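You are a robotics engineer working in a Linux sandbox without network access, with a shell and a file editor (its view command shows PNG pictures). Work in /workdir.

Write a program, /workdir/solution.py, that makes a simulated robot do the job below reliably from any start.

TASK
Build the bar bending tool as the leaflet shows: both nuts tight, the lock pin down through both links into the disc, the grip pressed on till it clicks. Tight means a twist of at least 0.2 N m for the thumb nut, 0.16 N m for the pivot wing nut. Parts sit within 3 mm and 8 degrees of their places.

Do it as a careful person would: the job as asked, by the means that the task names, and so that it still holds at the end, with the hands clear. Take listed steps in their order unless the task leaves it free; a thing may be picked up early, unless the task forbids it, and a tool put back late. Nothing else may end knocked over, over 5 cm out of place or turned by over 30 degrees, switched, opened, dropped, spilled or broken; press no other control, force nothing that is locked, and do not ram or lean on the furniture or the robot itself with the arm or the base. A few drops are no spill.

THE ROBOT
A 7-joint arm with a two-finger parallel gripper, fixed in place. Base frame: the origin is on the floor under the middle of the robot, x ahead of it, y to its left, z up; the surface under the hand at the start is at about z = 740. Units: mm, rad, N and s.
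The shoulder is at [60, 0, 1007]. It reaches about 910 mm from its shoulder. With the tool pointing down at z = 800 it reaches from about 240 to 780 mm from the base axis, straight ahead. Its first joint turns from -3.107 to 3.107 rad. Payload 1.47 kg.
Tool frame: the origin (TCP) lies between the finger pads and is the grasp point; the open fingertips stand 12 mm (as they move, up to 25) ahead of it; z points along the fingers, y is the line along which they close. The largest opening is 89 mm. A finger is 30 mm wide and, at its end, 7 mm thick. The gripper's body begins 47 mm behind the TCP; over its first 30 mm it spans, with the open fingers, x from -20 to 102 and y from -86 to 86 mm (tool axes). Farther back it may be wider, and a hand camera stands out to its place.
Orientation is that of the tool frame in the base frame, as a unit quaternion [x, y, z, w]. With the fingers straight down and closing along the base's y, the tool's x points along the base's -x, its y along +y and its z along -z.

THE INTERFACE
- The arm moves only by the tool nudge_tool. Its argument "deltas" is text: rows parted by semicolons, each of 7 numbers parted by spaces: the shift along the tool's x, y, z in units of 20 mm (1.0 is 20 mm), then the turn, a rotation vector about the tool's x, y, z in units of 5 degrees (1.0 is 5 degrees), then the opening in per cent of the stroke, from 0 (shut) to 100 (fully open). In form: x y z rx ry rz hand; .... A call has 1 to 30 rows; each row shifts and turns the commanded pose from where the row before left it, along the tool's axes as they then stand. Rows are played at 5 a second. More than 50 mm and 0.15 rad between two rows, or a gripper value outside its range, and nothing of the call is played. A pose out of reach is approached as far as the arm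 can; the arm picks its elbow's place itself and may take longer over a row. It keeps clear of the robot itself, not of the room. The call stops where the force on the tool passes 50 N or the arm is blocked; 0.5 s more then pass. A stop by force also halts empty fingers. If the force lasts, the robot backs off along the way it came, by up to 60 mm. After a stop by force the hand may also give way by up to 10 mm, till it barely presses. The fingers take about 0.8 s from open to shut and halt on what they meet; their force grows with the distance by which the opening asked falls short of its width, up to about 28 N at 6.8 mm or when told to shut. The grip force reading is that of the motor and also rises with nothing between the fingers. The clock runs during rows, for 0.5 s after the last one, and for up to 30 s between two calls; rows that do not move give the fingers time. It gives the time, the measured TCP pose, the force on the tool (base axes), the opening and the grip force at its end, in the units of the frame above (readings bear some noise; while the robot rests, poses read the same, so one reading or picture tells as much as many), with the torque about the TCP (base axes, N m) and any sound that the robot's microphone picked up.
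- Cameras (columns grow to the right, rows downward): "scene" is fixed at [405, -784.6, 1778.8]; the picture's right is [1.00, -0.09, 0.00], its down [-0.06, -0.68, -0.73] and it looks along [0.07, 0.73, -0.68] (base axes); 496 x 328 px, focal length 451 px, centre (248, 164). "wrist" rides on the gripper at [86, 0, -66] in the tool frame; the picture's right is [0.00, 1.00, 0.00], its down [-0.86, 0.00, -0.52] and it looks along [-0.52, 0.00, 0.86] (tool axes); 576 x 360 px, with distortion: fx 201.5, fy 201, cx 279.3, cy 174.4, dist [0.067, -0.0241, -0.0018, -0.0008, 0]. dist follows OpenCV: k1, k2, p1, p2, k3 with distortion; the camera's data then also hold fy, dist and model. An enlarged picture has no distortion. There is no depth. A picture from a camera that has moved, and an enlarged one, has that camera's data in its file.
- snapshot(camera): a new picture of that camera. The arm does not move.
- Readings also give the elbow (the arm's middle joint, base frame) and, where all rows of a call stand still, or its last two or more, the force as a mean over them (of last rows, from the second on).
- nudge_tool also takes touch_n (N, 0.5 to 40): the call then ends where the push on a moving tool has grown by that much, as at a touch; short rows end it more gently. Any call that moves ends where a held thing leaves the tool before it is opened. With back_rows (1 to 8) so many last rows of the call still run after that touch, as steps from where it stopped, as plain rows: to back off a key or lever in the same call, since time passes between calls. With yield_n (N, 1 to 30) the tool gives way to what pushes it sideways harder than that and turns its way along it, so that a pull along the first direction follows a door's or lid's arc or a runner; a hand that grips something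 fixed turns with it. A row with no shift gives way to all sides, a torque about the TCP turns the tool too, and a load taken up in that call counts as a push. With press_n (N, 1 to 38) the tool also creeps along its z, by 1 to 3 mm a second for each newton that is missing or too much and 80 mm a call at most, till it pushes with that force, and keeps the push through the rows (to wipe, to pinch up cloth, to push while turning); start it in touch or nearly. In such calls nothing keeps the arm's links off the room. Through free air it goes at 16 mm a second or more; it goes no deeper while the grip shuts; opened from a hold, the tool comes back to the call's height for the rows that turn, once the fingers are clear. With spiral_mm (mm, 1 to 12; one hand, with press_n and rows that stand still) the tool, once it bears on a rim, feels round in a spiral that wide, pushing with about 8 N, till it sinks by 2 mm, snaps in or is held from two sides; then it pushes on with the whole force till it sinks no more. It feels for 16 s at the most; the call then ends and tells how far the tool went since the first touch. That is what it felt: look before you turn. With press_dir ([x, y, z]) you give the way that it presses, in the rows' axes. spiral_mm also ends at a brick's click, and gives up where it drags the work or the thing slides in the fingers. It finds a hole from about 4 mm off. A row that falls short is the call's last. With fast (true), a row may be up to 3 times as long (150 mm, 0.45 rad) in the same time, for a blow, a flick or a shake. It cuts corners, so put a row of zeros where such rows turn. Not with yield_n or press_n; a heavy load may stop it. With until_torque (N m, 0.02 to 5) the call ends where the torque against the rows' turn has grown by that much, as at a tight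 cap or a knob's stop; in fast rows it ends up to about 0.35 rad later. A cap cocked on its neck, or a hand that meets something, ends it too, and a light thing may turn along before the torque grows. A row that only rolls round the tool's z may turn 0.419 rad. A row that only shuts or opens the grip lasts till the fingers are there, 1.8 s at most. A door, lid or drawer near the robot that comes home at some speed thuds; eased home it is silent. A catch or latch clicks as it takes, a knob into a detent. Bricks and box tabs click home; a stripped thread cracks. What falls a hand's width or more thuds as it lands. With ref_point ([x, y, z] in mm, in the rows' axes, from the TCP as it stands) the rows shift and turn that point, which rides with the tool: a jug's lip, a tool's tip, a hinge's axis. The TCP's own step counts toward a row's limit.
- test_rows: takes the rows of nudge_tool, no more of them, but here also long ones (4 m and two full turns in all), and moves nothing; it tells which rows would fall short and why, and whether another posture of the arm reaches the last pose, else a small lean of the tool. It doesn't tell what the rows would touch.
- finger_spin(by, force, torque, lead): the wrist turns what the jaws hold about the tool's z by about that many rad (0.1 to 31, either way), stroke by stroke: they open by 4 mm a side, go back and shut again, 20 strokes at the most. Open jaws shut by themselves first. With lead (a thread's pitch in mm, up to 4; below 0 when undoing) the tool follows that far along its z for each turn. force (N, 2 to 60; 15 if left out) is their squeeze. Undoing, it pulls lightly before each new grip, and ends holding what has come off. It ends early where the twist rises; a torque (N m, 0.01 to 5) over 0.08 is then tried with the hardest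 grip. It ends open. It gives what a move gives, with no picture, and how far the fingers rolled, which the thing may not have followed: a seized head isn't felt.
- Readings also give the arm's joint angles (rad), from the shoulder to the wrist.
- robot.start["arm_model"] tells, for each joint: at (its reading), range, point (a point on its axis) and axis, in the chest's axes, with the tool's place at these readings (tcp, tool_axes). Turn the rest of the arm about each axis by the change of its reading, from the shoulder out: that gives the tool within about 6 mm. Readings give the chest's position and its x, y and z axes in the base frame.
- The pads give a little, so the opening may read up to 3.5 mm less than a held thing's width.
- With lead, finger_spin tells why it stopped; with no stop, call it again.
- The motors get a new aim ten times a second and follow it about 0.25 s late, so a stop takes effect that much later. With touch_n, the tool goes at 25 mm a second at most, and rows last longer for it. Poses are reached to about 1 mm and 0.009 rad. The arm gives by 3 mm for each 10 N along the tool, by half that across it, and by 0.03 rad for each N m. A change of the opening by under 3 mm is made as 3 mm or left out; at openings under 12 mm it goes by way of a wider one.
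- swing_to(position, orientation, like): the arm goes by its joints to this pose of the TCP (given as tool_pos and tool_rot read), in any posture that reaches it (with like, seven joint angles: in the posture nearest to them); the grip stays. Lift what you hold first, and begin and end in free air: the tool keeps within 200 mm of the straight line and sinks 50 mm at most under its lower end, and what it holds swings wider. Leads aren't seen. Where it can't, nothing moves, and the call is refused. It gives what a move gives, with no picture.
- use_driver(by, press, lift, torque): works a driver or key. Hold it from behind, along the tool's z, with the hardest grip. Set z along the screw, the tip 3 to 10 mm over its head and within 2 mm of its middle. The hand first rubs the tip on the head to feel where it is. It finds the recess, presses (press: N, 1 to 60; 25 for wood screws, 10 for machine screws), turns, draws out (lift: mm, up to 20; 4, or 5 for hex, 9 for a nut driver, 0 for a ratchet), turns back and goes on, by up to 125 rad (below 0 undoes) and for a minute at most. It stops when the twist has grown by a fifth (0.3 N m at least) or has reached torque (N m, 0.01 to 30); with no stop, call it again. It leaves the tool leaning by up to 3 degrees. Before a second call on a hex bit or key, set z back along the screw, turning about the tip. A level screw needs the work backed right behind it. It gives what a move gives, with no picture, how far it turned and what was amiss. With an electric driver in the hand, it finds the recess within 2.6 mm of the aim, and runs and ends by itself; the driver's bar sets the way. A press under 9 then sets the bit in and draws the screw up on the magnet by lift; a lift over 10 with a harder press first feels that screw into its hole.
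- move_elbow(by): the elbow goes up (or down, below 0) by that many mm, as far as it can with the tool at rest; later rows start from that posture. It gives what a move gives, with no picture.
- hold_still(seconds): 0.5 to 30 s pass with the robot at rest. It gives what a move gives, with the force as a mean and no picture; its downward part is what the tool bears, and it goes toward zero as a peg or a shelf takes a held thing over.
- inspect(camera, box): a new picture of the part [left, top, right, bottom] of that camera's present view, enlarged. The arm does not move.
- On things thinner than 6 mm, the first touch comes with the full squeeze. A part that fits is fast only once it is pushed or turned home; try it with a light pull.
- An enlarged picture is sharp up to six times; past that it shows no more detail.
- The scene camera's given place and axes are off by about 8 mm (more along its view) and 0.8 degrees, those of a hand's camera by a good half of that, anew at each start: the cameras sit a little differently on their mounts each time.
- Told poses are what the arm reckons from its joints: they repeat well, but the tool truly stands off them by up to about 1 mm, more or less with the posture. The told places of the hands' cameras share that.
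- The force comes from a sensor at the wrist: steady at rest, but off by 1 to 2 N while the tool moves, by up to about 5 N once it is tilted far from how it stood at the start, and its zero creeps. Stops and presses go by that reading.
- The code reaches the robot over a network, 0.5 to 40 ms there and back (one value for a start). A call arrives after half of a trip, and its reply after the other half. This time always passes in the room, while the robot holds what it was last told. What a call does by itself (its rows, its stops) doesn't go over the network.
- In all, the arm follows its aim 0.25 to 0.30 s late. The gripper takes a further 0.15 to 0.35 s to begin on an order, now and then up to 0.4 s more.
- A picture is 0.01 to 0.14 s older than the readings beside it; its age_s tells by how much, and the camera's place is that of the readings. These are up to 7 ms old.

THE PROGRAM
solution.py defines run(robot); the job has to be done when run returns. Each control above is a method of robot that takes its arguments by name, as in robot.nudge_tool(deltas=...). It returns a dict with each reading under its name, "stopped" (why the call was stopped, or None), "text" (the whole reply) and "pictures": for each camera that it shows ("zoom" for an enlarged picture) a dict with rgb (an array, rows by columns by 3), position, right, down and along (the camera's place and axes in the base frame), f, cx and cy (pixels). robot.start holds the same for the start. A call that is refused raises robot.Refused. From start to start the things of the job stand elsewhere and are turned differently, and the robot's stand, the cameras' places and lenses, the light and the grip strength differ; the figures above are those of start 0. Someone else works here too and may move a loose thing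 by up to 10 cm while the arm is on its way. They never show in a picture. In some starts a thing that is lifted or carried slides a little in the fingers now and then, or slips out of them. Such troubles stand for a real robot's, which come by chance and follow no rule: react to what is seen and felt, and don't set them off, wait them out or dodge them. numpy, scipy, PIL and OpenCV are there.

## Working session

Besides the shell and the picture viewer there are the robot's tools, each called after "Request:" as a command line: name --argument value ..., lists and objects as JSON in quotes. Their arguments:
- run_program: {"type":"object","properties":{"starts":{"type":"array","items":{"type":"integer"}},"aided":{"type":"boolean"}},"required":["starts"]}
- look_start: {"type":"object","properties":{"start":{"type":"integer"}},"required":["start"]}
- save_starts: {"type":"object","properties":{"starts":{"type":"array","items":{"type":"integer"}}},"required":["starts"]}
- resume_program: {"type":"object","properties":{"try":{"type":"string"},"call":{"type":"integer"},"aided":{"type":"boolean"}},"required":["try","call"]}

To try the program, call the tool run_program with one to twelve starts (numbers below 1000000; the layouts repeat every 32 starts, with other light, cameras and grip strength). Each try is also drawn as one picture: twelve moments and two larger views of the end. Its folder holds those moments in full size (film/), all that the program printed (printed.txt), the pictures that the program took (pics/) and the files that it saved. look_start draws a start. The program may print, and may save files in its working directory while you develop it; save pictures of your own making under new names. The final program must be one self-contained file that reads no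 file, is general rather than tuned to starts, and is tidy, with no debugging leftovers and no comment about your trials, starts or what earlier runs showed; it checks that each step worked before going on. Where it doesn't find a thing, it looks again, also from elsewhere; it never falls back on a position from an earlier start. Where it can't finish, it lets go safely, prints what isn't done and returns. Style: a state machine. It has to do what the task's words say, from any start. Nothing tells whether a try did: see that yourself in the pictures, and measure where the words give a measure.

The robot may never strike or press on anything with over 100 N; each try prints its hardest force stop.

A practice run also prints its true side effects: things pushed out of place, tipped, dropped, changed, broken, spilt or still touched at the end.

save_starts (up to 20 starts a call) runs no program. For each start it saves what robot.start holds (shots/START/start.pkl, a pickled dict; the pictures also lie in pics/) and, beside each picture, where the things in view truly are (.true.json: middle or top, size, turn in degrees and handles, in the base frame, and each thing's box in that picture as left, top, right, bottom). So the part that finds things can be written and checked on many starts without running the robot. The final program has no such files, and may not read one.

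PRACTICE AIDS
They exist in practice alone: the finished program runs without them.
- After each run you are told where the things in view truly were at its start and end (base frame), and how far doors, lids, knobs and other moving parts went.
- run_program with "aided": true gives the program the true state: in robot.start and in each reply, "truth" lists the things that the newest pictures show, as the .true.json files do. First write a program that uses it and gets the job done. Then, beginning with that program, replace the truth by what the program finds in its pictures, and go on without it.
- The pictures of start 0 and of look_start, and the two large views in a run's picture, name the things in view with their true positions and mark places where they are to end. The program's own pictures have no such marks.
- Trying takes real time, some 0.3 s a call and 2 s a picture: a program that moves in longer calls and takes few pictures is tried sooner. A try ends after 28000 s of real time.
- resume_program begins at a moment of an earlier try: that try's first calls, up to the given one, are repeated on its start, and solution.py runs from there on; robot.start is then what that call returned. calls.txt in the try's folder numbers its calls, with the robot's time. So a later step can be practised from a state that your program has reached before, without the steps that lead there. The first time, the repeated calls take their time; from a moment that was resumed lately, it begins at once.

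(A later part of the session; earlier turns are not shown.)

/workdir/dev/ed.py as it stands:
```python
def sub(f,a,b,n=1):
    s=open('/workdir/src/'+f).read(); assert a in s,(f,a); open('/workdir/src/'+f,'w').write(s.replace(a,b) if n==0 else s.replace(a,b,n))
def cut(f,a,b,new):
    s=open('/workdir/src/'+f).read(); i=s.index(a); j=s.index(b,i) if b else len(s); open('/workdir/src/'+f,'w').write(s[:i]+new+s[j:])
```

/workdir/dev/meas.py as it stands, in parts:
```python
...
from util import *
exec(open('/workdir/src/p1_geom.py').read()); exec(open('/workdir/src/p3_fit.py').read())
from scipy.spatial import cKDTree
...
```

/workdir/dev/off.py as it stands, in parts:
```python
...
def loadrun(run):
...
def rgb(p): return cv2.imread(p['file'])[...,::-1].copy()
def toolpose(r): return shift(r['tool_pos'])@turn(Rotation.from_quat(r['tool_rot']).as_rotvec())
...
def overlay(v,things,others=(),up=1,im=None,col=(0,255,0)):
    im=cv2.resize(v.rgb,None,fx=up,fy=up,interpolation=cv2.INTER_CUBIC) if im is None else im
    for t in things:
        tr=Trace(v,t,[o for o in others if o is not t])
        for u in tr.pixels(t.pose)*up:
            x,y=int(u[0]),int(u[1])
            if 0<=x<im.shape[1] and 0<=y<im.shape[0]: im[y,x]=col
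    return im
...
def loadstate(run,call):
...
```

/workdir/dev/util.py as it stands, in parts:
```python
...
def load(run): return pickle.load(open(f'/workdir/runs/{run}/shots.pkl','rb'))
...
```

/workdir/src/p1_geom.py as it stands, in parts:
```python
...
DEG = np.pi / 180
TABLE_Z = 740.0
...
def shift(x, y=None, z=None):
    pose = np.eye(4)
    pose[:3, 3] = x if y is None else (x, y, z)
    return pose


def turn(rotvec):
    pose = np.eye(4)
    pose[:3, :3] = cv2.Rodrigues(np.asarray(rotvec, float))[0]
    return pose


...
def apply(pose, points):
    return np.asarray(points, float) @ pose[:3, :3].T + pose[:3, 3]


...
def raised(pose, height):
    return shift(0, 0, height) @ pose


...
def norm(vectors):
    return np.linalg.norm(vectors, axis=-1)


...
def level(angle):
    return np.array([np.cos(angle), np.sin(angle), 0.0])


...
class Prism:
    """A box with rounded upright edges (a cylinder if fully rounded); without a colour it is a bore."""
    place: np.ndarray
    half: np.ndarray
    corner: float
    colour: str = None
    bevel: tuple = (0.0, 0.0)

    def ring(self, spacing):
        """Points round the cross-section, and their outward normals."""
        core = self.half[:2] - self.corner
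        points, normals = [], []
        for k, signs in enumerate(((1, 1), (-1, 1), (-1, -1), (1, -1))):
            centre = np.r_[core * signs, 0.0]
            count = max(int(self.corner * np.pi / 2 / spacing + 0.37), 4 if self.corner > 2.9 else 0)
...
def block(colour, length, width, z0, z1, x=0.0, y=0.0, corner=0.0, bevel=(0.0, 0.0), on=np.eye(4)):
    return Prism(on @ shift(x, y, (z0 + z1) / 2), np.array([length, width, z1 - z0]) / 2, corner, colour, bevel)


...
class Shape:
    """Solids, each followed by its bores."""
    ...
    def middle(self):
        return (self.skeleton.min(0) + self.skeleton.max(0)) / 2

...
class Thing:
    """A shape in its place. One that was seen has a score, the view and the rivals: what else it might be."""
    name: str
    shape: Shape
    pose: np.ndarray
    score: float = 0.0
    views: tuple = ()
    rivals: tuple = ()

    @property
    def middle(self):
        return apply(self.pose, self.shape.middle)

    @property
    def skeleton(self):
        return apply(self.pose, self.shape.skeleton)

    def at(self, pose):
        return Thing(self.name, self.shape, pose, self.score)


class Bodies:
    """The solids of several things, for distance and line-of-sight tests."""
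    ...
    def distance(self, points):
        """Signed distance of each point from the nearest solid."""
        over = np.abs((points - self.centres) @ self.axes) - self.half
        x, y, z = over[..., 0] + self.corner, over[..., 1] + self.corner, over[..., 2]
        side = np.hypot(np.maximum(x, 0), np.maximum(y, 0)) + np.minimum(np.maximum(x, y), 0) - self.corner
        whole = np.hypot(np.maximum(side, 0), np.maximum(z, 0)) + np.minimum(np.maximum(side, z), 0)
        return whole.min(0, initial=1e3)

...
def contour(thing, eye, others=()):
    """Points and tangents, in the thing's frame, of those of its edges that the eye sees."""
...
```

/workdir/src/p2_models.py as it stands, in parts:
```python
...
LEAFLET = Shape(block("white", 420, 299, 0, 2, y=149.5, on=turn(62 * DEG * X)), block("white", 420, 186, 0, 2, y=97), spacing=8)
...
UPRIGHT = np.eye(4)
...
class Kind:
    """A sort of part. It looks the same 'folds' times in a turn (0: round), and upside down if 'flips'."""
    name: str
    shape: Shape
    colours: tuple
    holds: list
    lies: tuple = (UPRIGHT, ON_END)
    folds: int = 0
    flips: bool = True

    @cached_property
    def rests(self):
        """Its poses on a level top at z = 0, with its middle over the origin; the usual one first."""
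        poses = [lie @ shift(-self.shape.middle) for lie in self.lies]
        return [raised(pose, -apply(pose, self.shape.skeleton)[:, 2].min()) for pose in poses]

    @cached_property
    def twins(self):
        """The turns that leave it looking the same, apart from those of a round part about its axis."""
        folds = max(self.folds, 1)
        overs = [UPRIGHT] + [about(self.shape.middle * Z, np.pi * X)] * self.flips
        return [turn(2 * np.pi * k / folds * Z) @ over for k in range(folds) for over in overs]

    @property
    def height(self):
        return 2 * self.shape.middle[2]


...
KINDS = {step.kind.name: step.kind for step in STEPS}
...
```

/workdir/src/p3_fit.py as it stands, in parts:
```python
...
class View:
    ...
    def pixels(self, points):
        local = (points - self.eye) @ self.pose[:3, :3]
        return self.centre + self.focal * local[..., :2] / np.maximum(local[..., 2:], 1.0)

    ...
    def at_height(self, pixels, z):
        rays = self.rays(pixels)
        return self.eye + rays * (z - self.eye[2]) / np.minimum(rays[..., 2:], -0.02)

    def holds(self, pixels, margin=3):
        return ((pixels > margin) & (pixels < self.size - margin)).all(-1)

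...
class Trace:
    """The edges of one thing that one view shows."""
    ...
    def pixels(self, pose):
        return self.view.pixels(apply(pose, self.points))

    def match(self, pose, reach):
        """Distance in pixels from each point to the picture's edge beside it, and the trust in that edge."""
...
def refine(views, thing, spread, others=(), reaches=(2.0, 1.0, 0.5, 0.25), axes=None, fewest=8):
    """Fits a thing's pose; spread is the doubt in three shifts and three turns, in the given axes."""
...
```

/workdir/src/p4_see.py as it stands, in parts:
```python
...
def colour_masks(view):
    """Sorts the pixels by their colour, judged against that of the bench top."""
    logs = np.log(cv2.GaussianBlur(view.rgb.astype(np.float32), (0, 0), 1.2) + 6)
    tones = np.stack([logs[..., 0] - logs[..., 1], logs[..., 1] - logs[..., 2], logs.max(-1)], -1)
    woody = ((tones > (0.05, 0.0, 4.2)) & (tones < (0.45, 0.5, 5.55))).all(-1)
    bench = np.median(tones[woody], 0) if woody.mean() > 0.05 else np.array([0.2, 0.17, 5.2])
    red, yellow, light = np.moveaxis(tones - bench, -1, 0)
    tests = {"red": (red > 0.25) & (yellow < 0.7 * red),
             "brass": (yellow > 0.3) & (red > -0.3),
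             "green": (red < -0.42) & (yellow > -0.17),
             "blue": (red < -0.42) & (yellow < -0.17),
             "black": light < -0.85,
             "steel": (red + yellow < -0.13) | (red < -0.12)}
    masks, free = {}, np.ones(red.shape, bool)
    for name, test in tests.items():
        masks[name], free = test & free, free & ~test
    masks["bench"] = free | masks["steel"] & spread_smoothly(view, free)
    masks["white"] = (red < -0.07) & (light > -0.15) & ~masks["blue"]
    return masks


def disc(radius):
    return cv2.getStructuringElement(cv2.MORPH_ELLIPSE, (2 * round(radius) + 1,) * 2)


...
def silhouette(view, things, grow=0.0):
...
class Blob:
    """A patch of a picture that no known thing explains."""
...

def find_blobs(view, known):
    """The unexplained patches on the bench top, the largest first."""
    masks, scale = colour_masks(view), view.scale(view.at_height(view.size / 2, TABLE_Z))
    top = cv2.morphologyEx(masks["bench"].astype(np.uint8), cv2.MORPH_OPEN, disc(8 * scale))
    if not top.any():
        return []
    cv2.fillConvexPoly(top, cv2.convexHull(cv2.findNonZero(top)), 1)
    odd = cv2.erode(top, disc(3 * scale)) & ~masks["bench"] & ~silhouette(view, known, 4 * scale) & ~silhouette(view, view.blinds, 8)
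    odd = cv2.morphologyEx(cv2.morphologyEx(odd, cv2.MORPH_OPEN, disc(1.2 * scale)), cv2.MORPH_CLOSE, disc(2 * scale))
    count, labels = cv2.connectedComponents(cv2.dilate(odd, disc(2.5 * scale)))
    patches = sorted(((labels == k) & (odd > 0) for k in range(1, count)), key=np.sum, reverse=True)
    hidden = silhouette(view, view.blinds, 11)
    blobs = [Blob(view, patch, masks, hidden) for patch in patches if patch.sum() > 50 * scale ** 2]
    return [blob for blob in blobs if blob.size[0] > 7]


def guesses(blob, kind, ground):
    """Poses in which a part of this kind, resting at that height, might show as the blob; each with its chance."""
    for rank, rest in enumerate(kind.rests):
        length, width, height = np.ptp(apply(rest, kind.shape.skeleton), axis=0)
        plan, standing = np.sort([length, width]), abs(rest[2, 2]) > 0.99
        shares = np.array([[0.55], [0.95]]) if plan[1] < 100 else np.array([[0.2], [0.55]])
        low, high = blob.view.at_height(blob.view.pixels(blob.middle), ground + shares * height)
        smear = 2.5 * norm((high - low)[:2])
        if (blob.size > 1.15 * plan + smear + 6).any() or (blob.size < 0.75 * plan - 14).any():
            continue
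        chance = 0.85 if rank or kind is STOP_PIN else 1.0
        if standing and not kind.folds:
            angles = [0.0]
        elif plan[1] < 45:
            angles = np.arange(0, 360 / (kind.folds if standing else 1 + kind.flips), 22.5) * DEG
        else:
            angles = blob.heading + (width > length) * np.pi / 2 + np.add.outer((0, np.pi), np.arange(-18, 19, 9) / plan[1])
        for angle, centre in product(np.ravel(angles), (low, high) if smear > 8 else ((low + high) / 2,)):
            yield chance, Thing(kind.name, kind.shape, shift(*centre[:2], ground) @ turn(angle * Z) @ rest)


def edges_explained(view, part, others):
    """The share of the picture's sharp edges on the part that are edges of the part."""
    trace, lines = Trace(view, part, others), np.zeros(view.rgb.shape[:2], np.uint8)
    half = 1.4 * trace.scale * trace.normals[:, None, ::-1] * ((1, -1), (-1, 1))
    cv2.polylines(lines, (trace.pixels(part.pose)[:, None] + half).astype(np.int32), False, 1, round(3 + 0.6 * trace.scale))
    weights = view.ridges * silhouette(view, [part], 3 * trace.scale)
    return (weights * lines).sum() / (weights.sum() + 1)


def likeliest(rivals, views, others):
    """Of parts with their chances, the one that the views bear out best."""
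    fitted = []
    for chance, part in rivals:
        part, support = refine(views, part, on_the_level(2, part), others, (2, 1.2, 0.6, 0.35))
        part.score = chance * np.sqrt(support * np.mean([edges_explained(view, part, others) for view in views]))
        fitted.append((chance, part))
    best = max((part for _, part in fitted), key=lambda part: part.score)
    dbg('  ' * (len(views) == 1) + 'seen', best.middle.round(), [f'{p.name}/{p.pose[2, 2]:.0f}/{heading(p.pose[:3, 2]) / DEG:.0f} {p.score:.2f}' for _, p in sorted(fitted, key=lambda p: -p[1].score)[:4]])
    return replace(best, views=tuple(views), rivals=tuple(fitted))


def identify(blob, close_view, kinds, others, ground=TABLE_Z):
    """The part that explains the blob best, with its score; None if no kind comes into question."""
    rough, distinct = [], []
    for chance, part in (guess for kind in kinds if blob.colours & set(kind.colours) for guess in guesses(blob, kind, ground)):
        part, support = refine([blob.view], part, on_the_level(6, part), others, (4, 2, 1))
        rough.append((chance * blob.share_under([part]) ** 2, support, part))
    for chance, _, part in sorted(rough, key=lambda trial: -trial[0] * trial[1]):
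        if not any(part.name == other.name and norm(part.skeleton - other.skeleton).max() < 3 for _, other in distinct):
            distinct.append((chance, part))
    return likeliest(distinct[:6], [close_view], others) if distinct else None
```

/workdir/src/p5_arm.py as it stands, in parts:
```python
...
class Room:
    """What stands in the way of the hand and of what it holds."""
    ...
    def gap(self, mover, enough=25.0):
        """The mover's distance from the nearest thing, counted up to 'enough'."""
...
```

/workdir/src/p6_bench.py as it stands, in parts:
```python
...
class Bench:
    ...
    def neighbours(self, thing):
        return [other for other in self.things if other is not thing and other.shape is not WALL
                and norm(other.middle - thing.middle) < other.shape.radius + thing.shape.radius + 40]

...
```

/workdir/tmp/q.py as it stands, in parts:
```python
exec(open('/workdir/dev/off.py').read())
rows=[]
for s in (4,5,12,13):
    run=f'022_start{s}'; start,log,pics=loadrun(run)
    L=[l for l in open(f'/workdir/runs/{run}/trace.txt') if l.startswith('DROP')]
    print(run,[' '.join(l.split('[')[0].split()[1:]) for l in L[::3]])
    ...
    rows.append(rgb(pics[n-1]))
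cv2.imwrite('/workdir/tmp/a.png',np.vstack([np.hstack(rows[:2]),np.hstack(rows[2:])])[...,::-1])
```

```bash
cd /workdir && cat > tmp/e.py <<'E'
exec(open('/workdir/dev/ed.py').read())
sub('p1_geom.py','''"""A shape in its place. One that was seen has a score, the view and the rivals: what else it might be."""''','''"""A shape in its place. One that was seen has a score, its blob, views and rivals: what else it might be."""''')
sub('p1_geom.py','''    score: float = 0.0
    views''','''    score: float = 0.0
    blob: object = None
    views''')
cut('p4_see.py','def find_blobs(','def guesses(','''def off_colour(view, masks, things, scale):
    """The pixels on these things that do not have their colour; steel may mirror any."""
    solids = [Thing(prism.colour, Shape(prism), thing.pose) for thing in things for prism in thing.shape.solids]
    painted = np.full(view.rgb.shape[:2], "bench", "U6")
    for solid in sorted(solids, key=lambda solid: apply(solid.pose, solid.shape.solids[0].hull)[:, 2].max()):
        painted[silhouette(view, [solid])] = solid.name
    logs = np.log(cv2.GaussianBlur(view.rgb.astype(np.float32), (0, 0), 1.2) + 6)
    redness, plate = logs[..., 0] - logs[..., 1], masks["brass"] & (painted == "yellow")
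    yellow = masks["brass"] & (redness < np.median(redness[plate]) + 0.09) if plate.any() else plate
    fitting = np.zeros(painted.shape, bool)
    for name, mask in {**masks, "yellow": yellow, "steel": True, "white": True}.items():
        fitting |= mask & (cv2.dilate((painted == name).astype(np.uint8), disc(2 * scale)) > 0)
    return cv2.morphologyEx((~fitting).astype(np.uint8), cv2.MORPH_OPEN, disc(2 * scale))


def find_blobs(view, known, upon=False):
    """The unexplained patches on the bench top, and if asked 'upon' the known things too; the largest first."""
    masks, scale = colour_masks(view), view.scale(view.at_height(view.size / 2, TABLE_Z))
    top = cv2.morphologyEx(masks["bench"].astype(np.uint8), cv2.MORPH_OPEN, disc(8 * scale))
    if not top.any():
        return []
    cv2.fillConvexPoly(top, cv2.convexHull(cv2.findNonZero(top)), 1)
    covered = silhouette(view, known, 4 * scale)
    odd = cv2.erode(top, disc(3 * scale)) & ~masks["bench"] & ~covered
    if upon:
        odd |= covered & off_colour(view, masks, known, scale)
    odd = cv2.morphologyEx(odd & ~silhouette(view, view.blinds, 8), cv2.MORPH_OPEN, disc(1.2 * scale))
    odd = cv2.morphologyEx(odd, cv2.MORPH_CLOSE, disc(2 * scale))
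    count, labels = cv2.connectedComponents(cv2.dilate(odd, disc(2.5 * scale)))
    patches = sorted(((labels == k) & (odd > 0) for k in range(1, count)), key=np.sum, reverse=True)
    hidden = silhouette(view, view.blinds, 11)
    blobs = [Blob(view, patch, masks, hidden) for patch in patches if patch.sum() > 50 * scale ** 2]
    return [blob for blob in blobs if 7 < blob.size[0] < 130 and blob.size[1] < 230]


''')
sub('p4_see.py','def guesses(blob, kind, ground):\n    """Poses in which a part of this kind, resting at that height,','def guesses(blob, kind):\n    """Poses in which a part of this kind, resting on the bench top,')
sub('p4_see.py','ground + shares * height','TABLE_Z + shares * height')
sub('p4_see.py','shift(*centre[:2], ground)','shift(*centre[:2], TABLE_Z)')
sub('p4_see.py','kinds, others, ground=TABLE_Z):','kinds, others):')
sub('p4_see.py','guesses(blob, kind, ground))','guesses(blob, kind))')
sub('p4_see.py','''    return likeliest(distinct[:6], [close_view], others) if distinct else None

''','''    return replace(likeliest(distinct[:6], [close_view], others), blob=blob) if distinct else None


# ---------------------------------------------------------------- parts that have fallen on other things

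class Relief:
    """The heights of the things round a point, one to the millimetre."""
    TIPS = np.array([UPRIGHT] + [turn(angle * DEG * level(way * 45 * DEG)) for angle in (1.5, 4.5) for way in range(8)])

    def __init__(self, things, point):
        self.corner, self.map = point[:2] - 250, np.full((500, 500), TABLE_Z, np.float32)
        hulls = [apply(thing.pose, prism.hull) for thing in things if thing.shape is not LEAFLET for prism in thing.shape.solids]
        for hull in sorted(hulls, key=lambda hull: hull[:, 2].max()):
            cv2.fillConvexPoly(self.map, cv2.convexHull((hull[:, :2] - self.corner).astype(np.int32)), hull[:, 2].max())

    def heights(self, points):
        cells = np.clip(points[..., :2] - self.corner, 0, 499).astype(int)
        return self.map[cells[..., 1], cells[..., 0]]

    def settled(self, part):
        """The part let down on what is under it, and tipped for as long as its middle sinks."""
        points, pose = part.shape.skeleton, shift(-part.middle) @ part.pose
        for _ in range(15):
            trials = self.TIPS @ pose
            placed = points @ trials[:, :3, :3].transpose(0, 2, 1) + trials[:, None, :3, 3]
            heights = (self.heights(placed + part.middle) - placed[..., 2]).max(1)
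            best = heights.argmin() if heights.min() < heights[0] - 0.15 else 0
            pose = trials[best]
            if not best:
                break
        return part.at(shift(*part.middle[:2], heights[best]) @ pose)


def tumbles(blob, kind, relief):
    """Poses in which a fallen part of this kind would cover the blob best."""
    view, centre, trials = blob.view, blob.view.pixels(blob.middle), []
    grounds = {ground for ground in TABLE_Z + np.array([0, 8, 20, 32, 46, 64])
               if (relief.heights(view.at_height(blob.pixels, ground + 8)) > ground - 5).mean() > 0.05}
    for rest, ground in product(kind.rests, grounds):
        folds = kind.folds if abs(rest[2, 2]) > 0.99 else 1 + kind.flips
        for angle in np.arange(0, 2 * np.pi / folds, 7 / kind.shape.radius) if folds else [0.0]:
            part = Thing(kind.name, kind.shape, raised(turn(angle * Z) @ rest, ground))
            height = part.middle[2]
            outline = silhouette(view, [part.at(shift(view.at_height(centre, height) - part.middle) @ part.pose)])
            x, y, width, depth = cv2.boundingRect(np.r_[np.argwhere(outline)[:, ::-1], [centre]].astype(np.int32))
            overlap = cv2.filter2D(blob.mask.astype(np.float32), -1, outline[y:y + depth, x:x + width].astype(np.float32),
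                                   anchor=(int(centre[0]) - x, int(centre[1]) - y), borderType=cv2.BORDER_CONSTANT)
            stride = int(4 * view.scale(blob.middle)) + 1
            overlap = overlap[::stride, ::stride] / np.sqrt(outline.sum())
            for cell in np.argwhere(overlap > 0.85 * overlap.max()):
                trials.append((overlap[tuple(cell)], part, view.at_height(stride * cell[::-1] + 0.5, height)))
    trials.sort(key=lambda trial: -trial[0])
    return [relief.settled(part.at(shift(place - part.middle) @ part.pose)) for _, part, place in trials[:400]]


def make_out(blob, views, kind, others):
    """The pose, in any lie and at any height, in which two views bear out a part of this kind best."""
    def support(part):
        return np.concatenate([Trace(view, part, ()).match(part.pose, 2)[1] for view in views] + [[0]]).mean()

    fits = [(part, support(part)) for part in tumbles(blob, kind, Relief(others, blob.middle))]
    for keep, spread, reaches in ((40, 3, (3, 2, 1)), (8, 2, (2, 1.2, 0.6, 0.35))):
        doubt = np.repeat([spread, spread / 30], 3)
        fits = [refine(views, part, doubt, others, reaches, fewest=60) for part, _ in sorted(fits, key=lambda fit: -fit[1])[:keep]]
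    part, score = max(fits, key=lambda fit: fit[1])
    return replace(part, score=score, blob=blob, views=tuple(views), rivals=((1.0, part),))

''')
E
python3 tmp/e.py && cat > dev/t_drop.py <<'E'
exec(open('/workdir/dev/off.py').read())
_d=dbg
def dbg(*a): pass
ims=[];masks_=[]
for s in sys.argv[1:]:
    run=f'022_start{s}'; start,log,pics=loadrun(run); job=loadstate(run,9999); b=job.bench; corr=job.arm.correction
    L=[l.split('[')[0].split()[1:] for l in open(f'/workdir/runs/{run}/trace.txt') if l.startswith('DROP')]
    prev=[]
    for i in range(0,len(L),3):
        name=' '.join(L[i][:-1]); ns=[int(x[-1]) for x in L[i:i+3]]
        wide=view(pics[ns[0]-1],corr)
        t=time.time()
        blobs=find_blobs(wide,b.things,True)
        blobs=[x for x in blobs if x.whole]
        res=[]
        for blob in blobs[:4]:
            vs=[]
            for n in ns[:2]:
                v=view(pics[n],corr)
                vs.append(v if v.holds(v.pixels(blob.ground),15).all() else view(pics[n-1],corr))
            mark=Thing('m',Shape(block('black',*blob.size[::-1],0,30)),shift(*blob.middle[:2],TABLE_Z))
            others=b.neighbours(mark)
            res.append((make_out(blob,vs,KINDS[name],others),others))
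        if not res: print(s,name,'none'); continue
        part,others=max(res,key=lambda r:r[0].score)
        ee=np.mean([edges_explained(v,part,others) for v in part.views])
        print(s,name,len(blobs),[f'{r.blob.size.round().astype(int)}{"".join(c[:2] for c in r.blob.colours)} {r.score:.2f}' for r,_ in res],'ee %.2f'%ee,part.middle.round(1),part.pose[2,:3],'pen %.1f'%Room(others).gap(part),'%.1fs'%(time.time()-t))
        v=part.views[1]; im=overlay(v,[part],others); c=v.pixels(part.middle); r=int(max(part.shape.radius*1.15*v.scale(part.middle),40))
        crop=cv2.getRectSubPix(im,(2*r,2*r),tuple(map(float,c))); ims.append(cv2.resize(crop,(170,170),interpolation=cv2.INTER_AREA))
        m=wide.rgb.copy()
        for x in blobs: m[x.mask]=(255,0,255)
        masks_.append(m)
        b.loose.append(part)
while len(ims)%7: ims.append(0*ims[0])
cv2.imwrite('/workdir/tmp/a.png',np.vstack([np.hstack(ims[i:i+7]) for i in range(0,len(ims),7)])[...,::-1])
pickle.dump(masks_,open('/workdir/tmp/masks.pkl','wb'))
E
python3 dev/t_drop.py 4 5 12 13
```

```text
4 plain stop pin 8 ['[ 36 133]stbl 0.38', '[28 71]stbl 0.41', '[ 8 39]br 0.40', '[15 16]stbl 0.47'] ee 0.76 [483.1  97.6 787.6] [-0.16  0.02  0.99] pen -3.6 5.3s
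4 lever handle 8 ['[ 48 162]re 0.75', '[ 35 129]stbl 0.27', '[27 71]stbl 0.22', '[ 8 39]br 0.53'] ee 0.90 [451.8 -46.6 778.4] [-0.  0.  1.] pen -0.6 25.9s
4 lever link 10 ['[ 94 185]stbl 0.08', '[ 39 154]re 0.80', '[ 35 131]stbl 0.29', '[30 46]re 0.26'] ee 0.62 [566.2 -14.8 750.4] [-0.    0.01  1.  ] pen -1.8 13.2s
4 stop roller 15 ['[ 92 185]stbl 0.33', '[ 36 131]stbl 0.24', '[41 71]stbl 0.61', '[31 46]re 0.42'] ee 0.89 [527.4  87.9 777.1] [-0.01 -0.    1.  ] pen -0.0 4.9s
4 thumb nut 14 ['[ 94 185]stbl 0.23', '[ 35 129]stbl 0.19', '[25 40]br 0.62', '[30 45]re 0.37'] ee 0.50 [535.3 199.7 777.7] [-1.  0.  0.] pen 0.8 5.6s
4 thrust washer 15 ['[ 93 186]stbl 0.34', '[ 34 131]stbl 0.46', '[26 31]br 0.74', '[30 46]re 0.43'] ee 0.77 [428.5 227.6 746.8] [ 0.28 -0.09  0.96] pen 0.6 4.5s
4 lock pin 14 ['[ 93 185]stbl 0.23', '[ 35 131]stbl 0.22', '[31 83]re 0.61', '[30 46]re 0.35'] ee 0.42 [542.8 123.7 771.4] [-0.99 -0.    0.11] pen -0.3 8.7s
5 shouldered pin 11 ['[76 93]stbl 0.23', '[ 8 40]br 0.22', '[15 16]stbl 0.64', '[ 8 39]stbl 0.22'] ee 0.93 [632.8 307.1 767.6] [-0. -0.  1.] pen 0.0 6.3s
5 lock pin 12 ['[76 91]stbl 0.25', '[19 56]re 0.68', '[ 8 40]br 0.50', '[ 8 39]stbl 0.24'] ee 0.77 [695.2 251.4 767.9] [-0.85  0.13  0.51] pen -1.0 10.4s
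5 lever link 7 ['[ 8 40]br 0.19', '[12 43]stbl 0.21', '[12 13]br 0.16', '[12 12]br 0.16'] ee 0.54 [534.8 318.7 791. ] [0.41 0.28 0.87] pen -6.7 15.2s
5 pressure roller 7 ['[ 8 40]br 0.41', '[ 8 36]stbl 0.33', '[12 13]br 0.25', '[11 12]br 0.32'] ee 0.43 [663.2 203.4 774.7] [-0.92 -0.02 -0.38] pen -9.1 6.8s
5 large former 8 ['[28 39]stbl 0.07', '[ 8 40]stbl 0.21', '[12 13]br 0.18', '[12 12]br 0.17'] ee 0.55 [508.8 292.4 818.6] [-0.99 -0.08  0.09] pen -2.3 9.9s
5 lever handle 4 ['[12 13]br 0.20', '[11 12]br 0.18', '[ 9 11]stbl 0.21', '[8 8]br 0.23'] ee 0.37 [624.9 252.1 794.6] [ 0.15 -0.98 -0.1 ] pen 8.3 30.6s
5 wing nut 4 ['[ 33 106]br 0.35', '[26 44]stbl 0.50', '[12 12]br 0.19', '[ 9 11]stbl 0.34'] ee 0.81 [574.7 360.8 776. ] [ 0.04 -0.01  1.  ] pen 0.5 13.5s
12 shouldered pin 8 ['[77 92]stbl 0.78', '[37 43]stbl 0.23', '[ 9 41]br 0.35', '[12 43]stbl 0.26'] ee 0.95 [ 604.5 -121.6  783.1] [-0.01 -0.01  1.  ] pen -0.4 5.6s
12 small former 8 ['[81 90]stbl 0.18', '[37 40]stbl 0.70', '[37 44]stbl 0.17', '[ 9 41]br 0.37'] ee 0.85 [ 525.2 -149.9  754.7] [ 0.23 -0.    0.97] pen -1.1 6.6s
12 lever link 7 ['[ 71 155]re 0.88', '[85 94]stbl 0.17', '[35 45]stbl 0.28', '[12 13]br 0.14'] ee 0.76 [ 669.9 -230.1  751.2] [0. 0. 1.] pen -0.8 13.7s
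12 pressure roller 10 ['[83 90]stbl 0.26', '[33 40]br 0.58', '[35 47]stbl 0.31', '[14 51]br 0.41'] ee 0.87 [677.6 -82.  775.1] [ 0.01 -0.    1.  ] pen -0.8 6.5s
12 plain stop pin 11 ['[87 97]stbl 0.38', '[36 45]stbl 0.35', '[18 55]br 0.49', '[15 16]stbl 0.28'] ee 0.58 [ 615.4 -235.3  774. ] [-1.    0.   -0.01] pen -2.5 5.8s
12 lock pin 12 ['[104 140]stbl 0.22', '[30 62]re 0.70', '[20 61]br 0.32', '[ 7 40]stbl 0.35'] ee 0.58 [553.7   1.3 760.6] [-0.86  0.04  0.51] pen 0.1 8.6s
12 stop roller 11 ['[ 88 140]stbl 0.28', '[31 61]stbl 0.65', '[24 68]br 0.41', '[15 16]stbl 0.45'] ee 0.84 [633.   -7.9 777.1] [-0.01 -0.    1.  ] pen -0.1 5.3s
13 lever link 8 ['[ 36 153]re 0.81', '[75 90]stbl 0.11', '[ 9 40]br 0.21', '[11 45]stbl 0.18'] ee 0.79 [ 407.8 -310.4  752.1] [-0.02  0.01  1.  ] pen -0.6 14.3s
13 grip 9 ['[106 120]stbl 0.58', '[27 64]stbl 0.11', '[ 8 40]br 0.30', '[12 45]stbl 0.21'] ee 0.78 [ 441.7 -229.4  760.6] [-1.    0.    0.01] pen -0.7 8.2s
13 lever handle 7 ['[ 55 174]re 0.71', '[78 88]stbl 0.18', '[27 63]stbl 0.14', '[ 8 40]br 0.25'] ee 0.87 [ 515.9 -104.6  794.3] [-0.  0.  1.] pen -0.9 26.2s
13 thumb nut 11 ['[75 89]stbl 0.27', '[27 64]stbl 0.07', '[ 8 39]br 0.37', '[14 28]br 0.49'] ee 0.50 [578.9 -88.1 754.8] [-1.    0.   -0.02] pen 3.5 5.3s
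13 square former 9 ['[88 98]stbl 0.72', '[27 64]stbl 0.09', '[ 8 40]br 0.39', '[13 46]stbl 0.29'] ee 0.84 [ 460.6 -207.5  780.5] [-0.13 -0.22  0.97] pen -0.9 6.0s
13 small former 10 ['[43 76]br 0.64', '[27 64]stbl 0.14', '[42 58]stbl 0.22', '[14 67]stbl 0.23'] ee 0.89 [ 515.2 -296.   760.9] [-0. -0.  1.] pen 0.9 7.3s
13 wing nut 12 ['[27 64]stbl 0.02', '[45 58]stbl 0.25', '[19 41]stbl 0.51', '[10 66]stbl 0.22'] ee 0.87 [ 527.9 -224.8  759.3] [-0.   -0.02  1.  ] pen -0.0 12.2s
```

View /workdir/tmp/a.png

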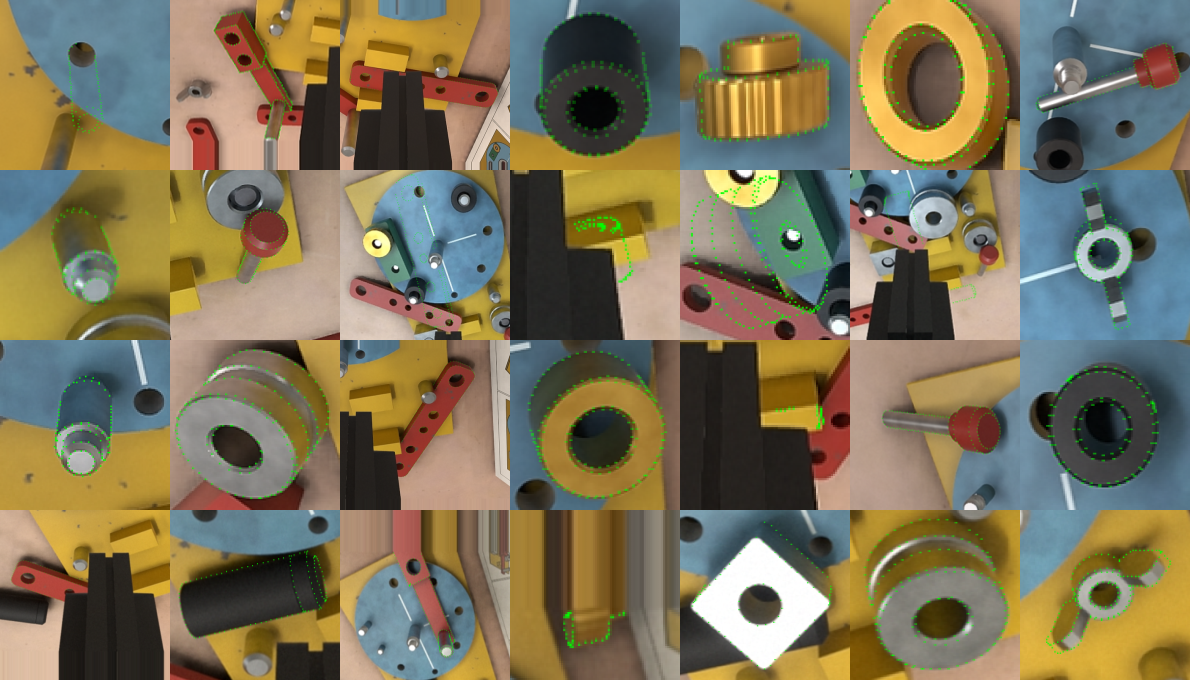

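```bash
cd /workdir && cat > tmp/m.py <<'E'
import pickle,cv2,numpy as np,sys
m=pickle.load(open('/workdir/tmp/masks.pkl','rb')); k=[int(a) for a in sys.argv[1:]]
cv2.imwrite('/workdir/tmp/a.png',np.vstack([np.hstack([m[k[i]],m[k[i+1]]]) for i in range(0,len(k),2)])[...,::-1])
E
python3 tmp/m.py 0 7 18 24
```

```text
(no output)
```

View /workdir/tmp/a.png

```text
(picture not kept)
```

```bash
cd /workdir && cat > tmp/e.py <<'E'
exec(open('/workdir/dev/ed.py').read())
sub('p4_see.py','''    masks["white"] = (red < -0.07) & (light > -0.15) & ~masks["blue"]
''','''    masks["white"] = (red < -0.07) & (light > -0.15) & ~masks["blue"]
    masks["grey"] = (free | masks["steel"]) & (red > -0.32)
''')
cut('p4_see.py','def off_colour(','def guesses(','''def blobs_in(view, masks, odd, scale):
    """The patches of a mask that lie on the bench top and could be parts, the largest first."""
    top = cv2.morphologyEx(masks["bench"].astype(np.uint8), cv2.MORPH_OPEN, disc(8 * scale))
    if not top.any():
        return []
    cv2.fillConvexPoly(top, cv2.convexHull(cv2.findNonZero(top)), 1)
    odd = cv2.erode(top, disc(3 * scale)) & odd & ~silhouette(view, view.blinds, 8)
    odd = cv2.morphologyEx(cv2.morphologyEx(odd, cv2.MORPH_OPEN, disc(1.2 * scale)), cv2.MORPH_CLOSE, disc(2 * scale))
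    count, labels = cv2.connectedComponents(cv2.dilate(odd, disc(2.5 * scale)))
    patches = sorted(((labels == k) & (odd > 0) for k in range(1, count)), key=np.sum, reverse=True)
    hidden = silhouette(view, view.blinds, 11)
    blobs = [Blob(view, patch, masks, hidden) for patch in patches if patch.sum() > 50 * scale ** 2]
    return [blob for blob in blobs if 7 < blob.size[0] < 130 and blob.size[1] < 230]


def find_blobs(view, known):
    """The patches beside the known things that have not the bench top's colour."""
    masks, scale = colour_masks(view), view.scale(view.at_height(view.size / 2, TABLE_Z))
    return blobs_in(view, masks, ~masks["bench"] & ~silhouette(view, known, 4 * scale), scale)


''')
cut('p4_see.py','def edges_explained(','def likeliest(','''def edge_lines(view, thing, others, width):
    """A mask of the thing's visible edges, drawn that many mm wide."""
    trace, lines = Trace(view, thing, others), np.zeros(view.rgb.shape[:2], np.uint8)
    half = 0.65 * thing.shape.spacing * trace.scale * trace.normals[:, None, ::-1] * ((1, -1), (-1, 1))
    cv2.polylines(lines, (trace.pixels(thing.pose)[:, None] + half).astype(np.int32), False, 1, round(3 + width * trace.scale))
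    return lines.astype(bool)


def edges_explained(view, part, others):
    """The share of the picture's sharp edges on the part that are edges of the part."""
    weights = view.ridges * silhouette(view, [part], 3 * view.scale(part.middle))
    return weights[edge_lines(view, part, others, 0.6)].sum() / (weights.sum() + 1)


''')
sub('p4_see.py','def tumbles(','''def find_strays(view, known, kind):
    """The patches, on the known things too, whose colour or edges might be those of a fallen part of this kind."""
    masks, scale = colour_masks(view), view.scale(view.at_height(view.size / 2, TABLE_Z))
    solids = [Thing(prism.colour, Shape(prism), thing.pose) for thing in known for prism in thing.shape.solids]
    painted = np.full(view.rgb.shape[:2], "bench", "U6")
    for solid in sorted(solids, key=lambda solid: apply(solid.pose, solid.shape.solids[0].hull)[:, 2].max()):
        painted[silhouette(view, [solid])] = solid.name

    def clear_of(*colours):
        return cv2.dilate(np.isin(painted, ("white", "steel", *colours)).astype(np.uint8), disc(2.5 * scale)) == 0

    odd = masks[kind.colour] & clear_of(kind.colour, *{"brass": ["yellow"], "steel": ["blue", "black"]}.get(kind.colour, []))
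    if kind.colour == "steel":
        odd = odd & ~masks["bench"] | masks["grey"] & clear_of("bench", "black")
    if kind.colour in ("steel", "brass"):
        edges = (view.ridges > 0.5) & clear_of() & ~silhouette(view, view.blinds, 8)
        for thing in known:
            edges &= ~edge_lines(view, thing, [other for other in known if other is not thing], 2.5)
        odd = cv2.morphologyEx((odd | edges).astype(np.uint8), cv2.MORPH_CLOSE, disc(4 * scale))
    return blobs_in(view, masks, cv2.morphologyEx(odd.astype(np.uint8), cv2.MORPH_OPEN, disc(3.2 * scale)), scale)


def tumbles(''')
cut('p4_see.py','def make_out(',None,'''def make_out(blob, views, kind, others):
    """The pose, in any lie and at any height, in which the views bear out a part of this kind best."""
    def support(part):
        return np.concatenate([Trace(view, part, ()).match(part.pose, 2)[1] for view in views] + [np.zeros(10)]).mean()

    fits, bodies = [(part, support(part)) for part in tumbles(blob, kind, Relief(others, blob.middle))], Bodies(others)
    fewest = 0.7 * sum(len(contour(fits[0][0], view.eye)[0]) for view in views)
    for keep, spread, reaches in ((40, 3, (3, 2, 1)), (8, 2, (2, 1.2, 0.6, 0.35))):
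        doubt, best = np.repeat([spread, spread / 30], 3), sorted(fits, key=lambda fit: -fit[1])[:keep]
        fits = [refine(views, part, doubt, others, reaches, fewest=fewest) for part, _ in best]
        fits = [(part, score + 0.05 * min(bodies.distance(part.skeleton).min() + 2, 0)) for part, score in fits]
    part, score = max(fits, key=lambda fit: fit[1])
    dbg('made out', kind.name, score, part.middle, part.pose[2, :3])
    return replace(part, score=score, blob=blob, views=tuple(views), rivals=((1.0, part),))

''')
import re
s=open('/workdir/src/p2_models.py').read()
s=re.sub(r'\("(steel|green|brass|black|red)",\)',r'"\1"',s).replace('    colours: tuple\n','    colour: str\n')
open('/workdir/src/p2_models.py','w').write(s)
sub('p4_see.py','if blob.colours & set(kind.colours)','if kind.colour in blob.colours')
s=open('/workdir/dev/t_drop.py').read()
s=s.replace("blobs=find_blobs(wide,b.things,True)","blobs=find_strays(wide,b.things,KINDS[name])").replace("        blobs=[x for x in blobs if x.whole]\n","")
s=s.replace("        t=time.time()\n","        t=time.time(); b.loose=[p for p in b.loose if p.name!=name or norm(p.middle-toolpose([r for _,k,r in log[:pics[ns[0]-2]['call']] if 'tool_pos' in r][-1])[:3,3]+50*Z)>55]\n")
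open('/workdir/dev/t_drop.py','w').write(s)
E
python3 tmp/e.py && python3 dev/t_drop.py 4 5 12 13 | cut -c1-190; cp tmp/a.png tmp/b.png;  python3 tmp/m.py 0 11 18 24
```

```text
4 plain stop pin 8 ['[25 46]br 0.87', '[12 18]br 0.23', '[10 11]br 0.29', '[10 10]br 0.19'] ee 0.91 [476.   58.4 774.2] [0. 0. 1.] pen -0.8 5.8s
4 lever handle 1 ['[ 38 133]re 0.72'] ee 0.86 [451.8 -46.5 778.8] [-0. -0.  1.] pen -0.2 6.3s
4 lever link 4 ['[ 31 152]re 0.80', '[21 42]re 0.16', '[19 32]re 0.19', '[ 9 12]re 0.21'] ee 0.61 [566.2 -14.8 750.4] [-0.    0.01  1.  ] pen -1.8 12.6s
4 stop roller 1 ['[26 27]blst 0.61'] ee 0.89 [527.4  87.9 777.1] [-0.01 -0.    1.  ] pen -0.0 1.2s
4 thumb nut 6 ['[22 29]br 0.62', '[21 32]rebr 0.40', '[20 30]re 0.32', '[10 10]br 0.32'] ee 0.49 [535.3 199.8 777.5] [-1. -0.  0.] pen 0.6 4.7s
4 thrust washer 5 ['[28 35]br 0.73', '[22 31]rebr 0.30', '[20 30]re 0.43', '[ 9 10]br 0.23'] ee 0.77 [428.5 227.6 746.7] [ 0.27 -0.09  0.96] pen 0.7 3.7s
4 lock pin 4 ['[21 43]re 0.25', '[21 22]re 0.61', '[19 30]re 0.32', '[ 9 12]re 0.26'] ee 0.42 [542.8 123.7 771.4] [-0.99 -0.    0.11] pen -0.3 9.2s
5 shouldered pin 7 ['[16 25]br 0.64', '[15 32]blst 0.19', '[14 19]br 0.15', '[10 10]br 0.15'] ee 0.93 [632.8 307.1 767.6] [-0. -0.  1.] pen 0.0 6.5s
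5 lock pin 1 ['[11 24]re 0.68'] ee 0.77 [695.2 251.4 768. ] [-0.86 -0.02  0.51] pen -0.9 2.7s
5 lever link 1 ['[ 30 144]re 0.88'] ee 0.76 [545.  231.1 756.3] [ 0.15 -0.08  0.98] pen -0.4 3.7s
5 pressure roller 1 ['[34 41]br 0.54'] ee 0.87 [513.3 370.6 775.4] [0.01 0.   1.  ] pen -0.4 1.7s
5 large former 7 ['[57 57]blst 0.61', '[17 24]blst 0.20', '[10 10]br 0.15', '[10 10]br 0.18'] ee 0.83 [605.4 284.8 775.4] [-0.01 -0.02  1.  ] pen -1.0 9.9s
5 lever handle 1 ['[ 33 134]re 0.69'] ee 0.84 [420.3 307.8 771.1] [0. 0. 1.] pen 10.8 4.0s
5 wing nut 6 ['[26 42]blst 0.50', '[17 23]blst 0.25', '[10 10]br 0.16', '[10 13]blst 0.29'] ee 0.81 [574.7 360.8 776. ] [ 0.04 -0.01  1.  ] pen 0.5 14.3s
12 shouldered pin 6 ['[26 39]blst 0.78', '[17 33]blst 0.15', '[10 11]br 0.14', '[10 11]br 0.19'] ee 0.95 [ 604.5 -121.6  783.1] [-0.01 -0.01  1.  ] pen -0.4 6.6s
12 small former 6 ['[43 86]blst 0.70', '[14 17]br 0.21', '[10 11]br 0.21', '[10 11]br 0.16'] ee 0.86 [ 525.2 -149.9  754.7] [ 0.23 -0.    0.97] pen -1.1 7.9s
12 lever link 1 ['[ 31 155]re 0.90'] ee 0.74 [ 669.9 -230.   751.3] [-0.  0.  1.] pen -0.7 3.7s
12 pressure roller 2 ['[32 39]br 0.58', '[ 9 10]br 0.36'] ee 0.87 [677.6 -82.  775.1] [ 0.01 -0.    1.  ] pen -0.8 3.4s
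12 plain stop pin 7 ['[31 36]blst 0.28', '[ 9 38]blst 0.72', '[15 22]br 0.28', '[10 12]blst 0.22'] ee 0.49 [ 716.2 -139.4  748.8] [-0.99  0.04 -0.15] pen -0.2 5.7s
12 lock pin 1 ['[21 25]re 0.69'] ee 0.58 [553.8   1.3 760.6] [-0.85  0.12  0.51] pen -0.0 2.7s
12 stop roller 1 ['[27 29]blst 0.65'] ee 0.84 [633.   -7.9 777.1] [-0.01 -0.    1.  ] pen -0.1 1.3s
13 lever link 1 ['[ 33 153]re 0.81'] ee 0.80 [ 407.8 -310.4  752.1] [-0.02  0.01  1.  ] pen -0.6 3.3s
13 grip 2 ['[27 65]blst 0.58', '[8 8]blst 0.26'] ee 0.78 [ 441.7 -229.4  760.6] [-1.   -0.    0.01] pen -0.7 4.2s
13 lever handle 2 ['[ 31 137]re 0.71', '[11 14]re 0.17'] ee 0.87 [ 515.9 -104.6  794.3] [-0.  0.  1.] pen -0.9 14.5s
13 thumb nut 1 ['[13 27]br 0.47'] ee 0.50 [578.9 -88.1 754.8] [-1.    0.   -0.02] pen 3.5 1.1s
13 square former 3 ['[44 81]blst 0.72', '[10 22]re 0.23', '[ 9 11]br 0.30'] ee 0.84 [ 460.6 -207.5  780.5] [-0.13 -0.22  0.97] pen -0.9 5.7s
13 small former 5 ['[45 45]blst 0.64', '[24 26]blst 0.21', '[10 21]re 0.17', '[10 11]br 0.25'] ee 0.89 [ 515.2 -296.   760.9] [-0. -0.  1.] pen 0.9 8.4s
13 wing nut 5 ['[20 34]blst 0.51', '[25 27]blst 0.25', '[ 9 21]re 0.21', '[ 9 11]br 0.15'] ee 0.87 [ 527.9 -224.8  759.3] [-0.   -0.02  1.  ] pen -0.0 14.5s
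```

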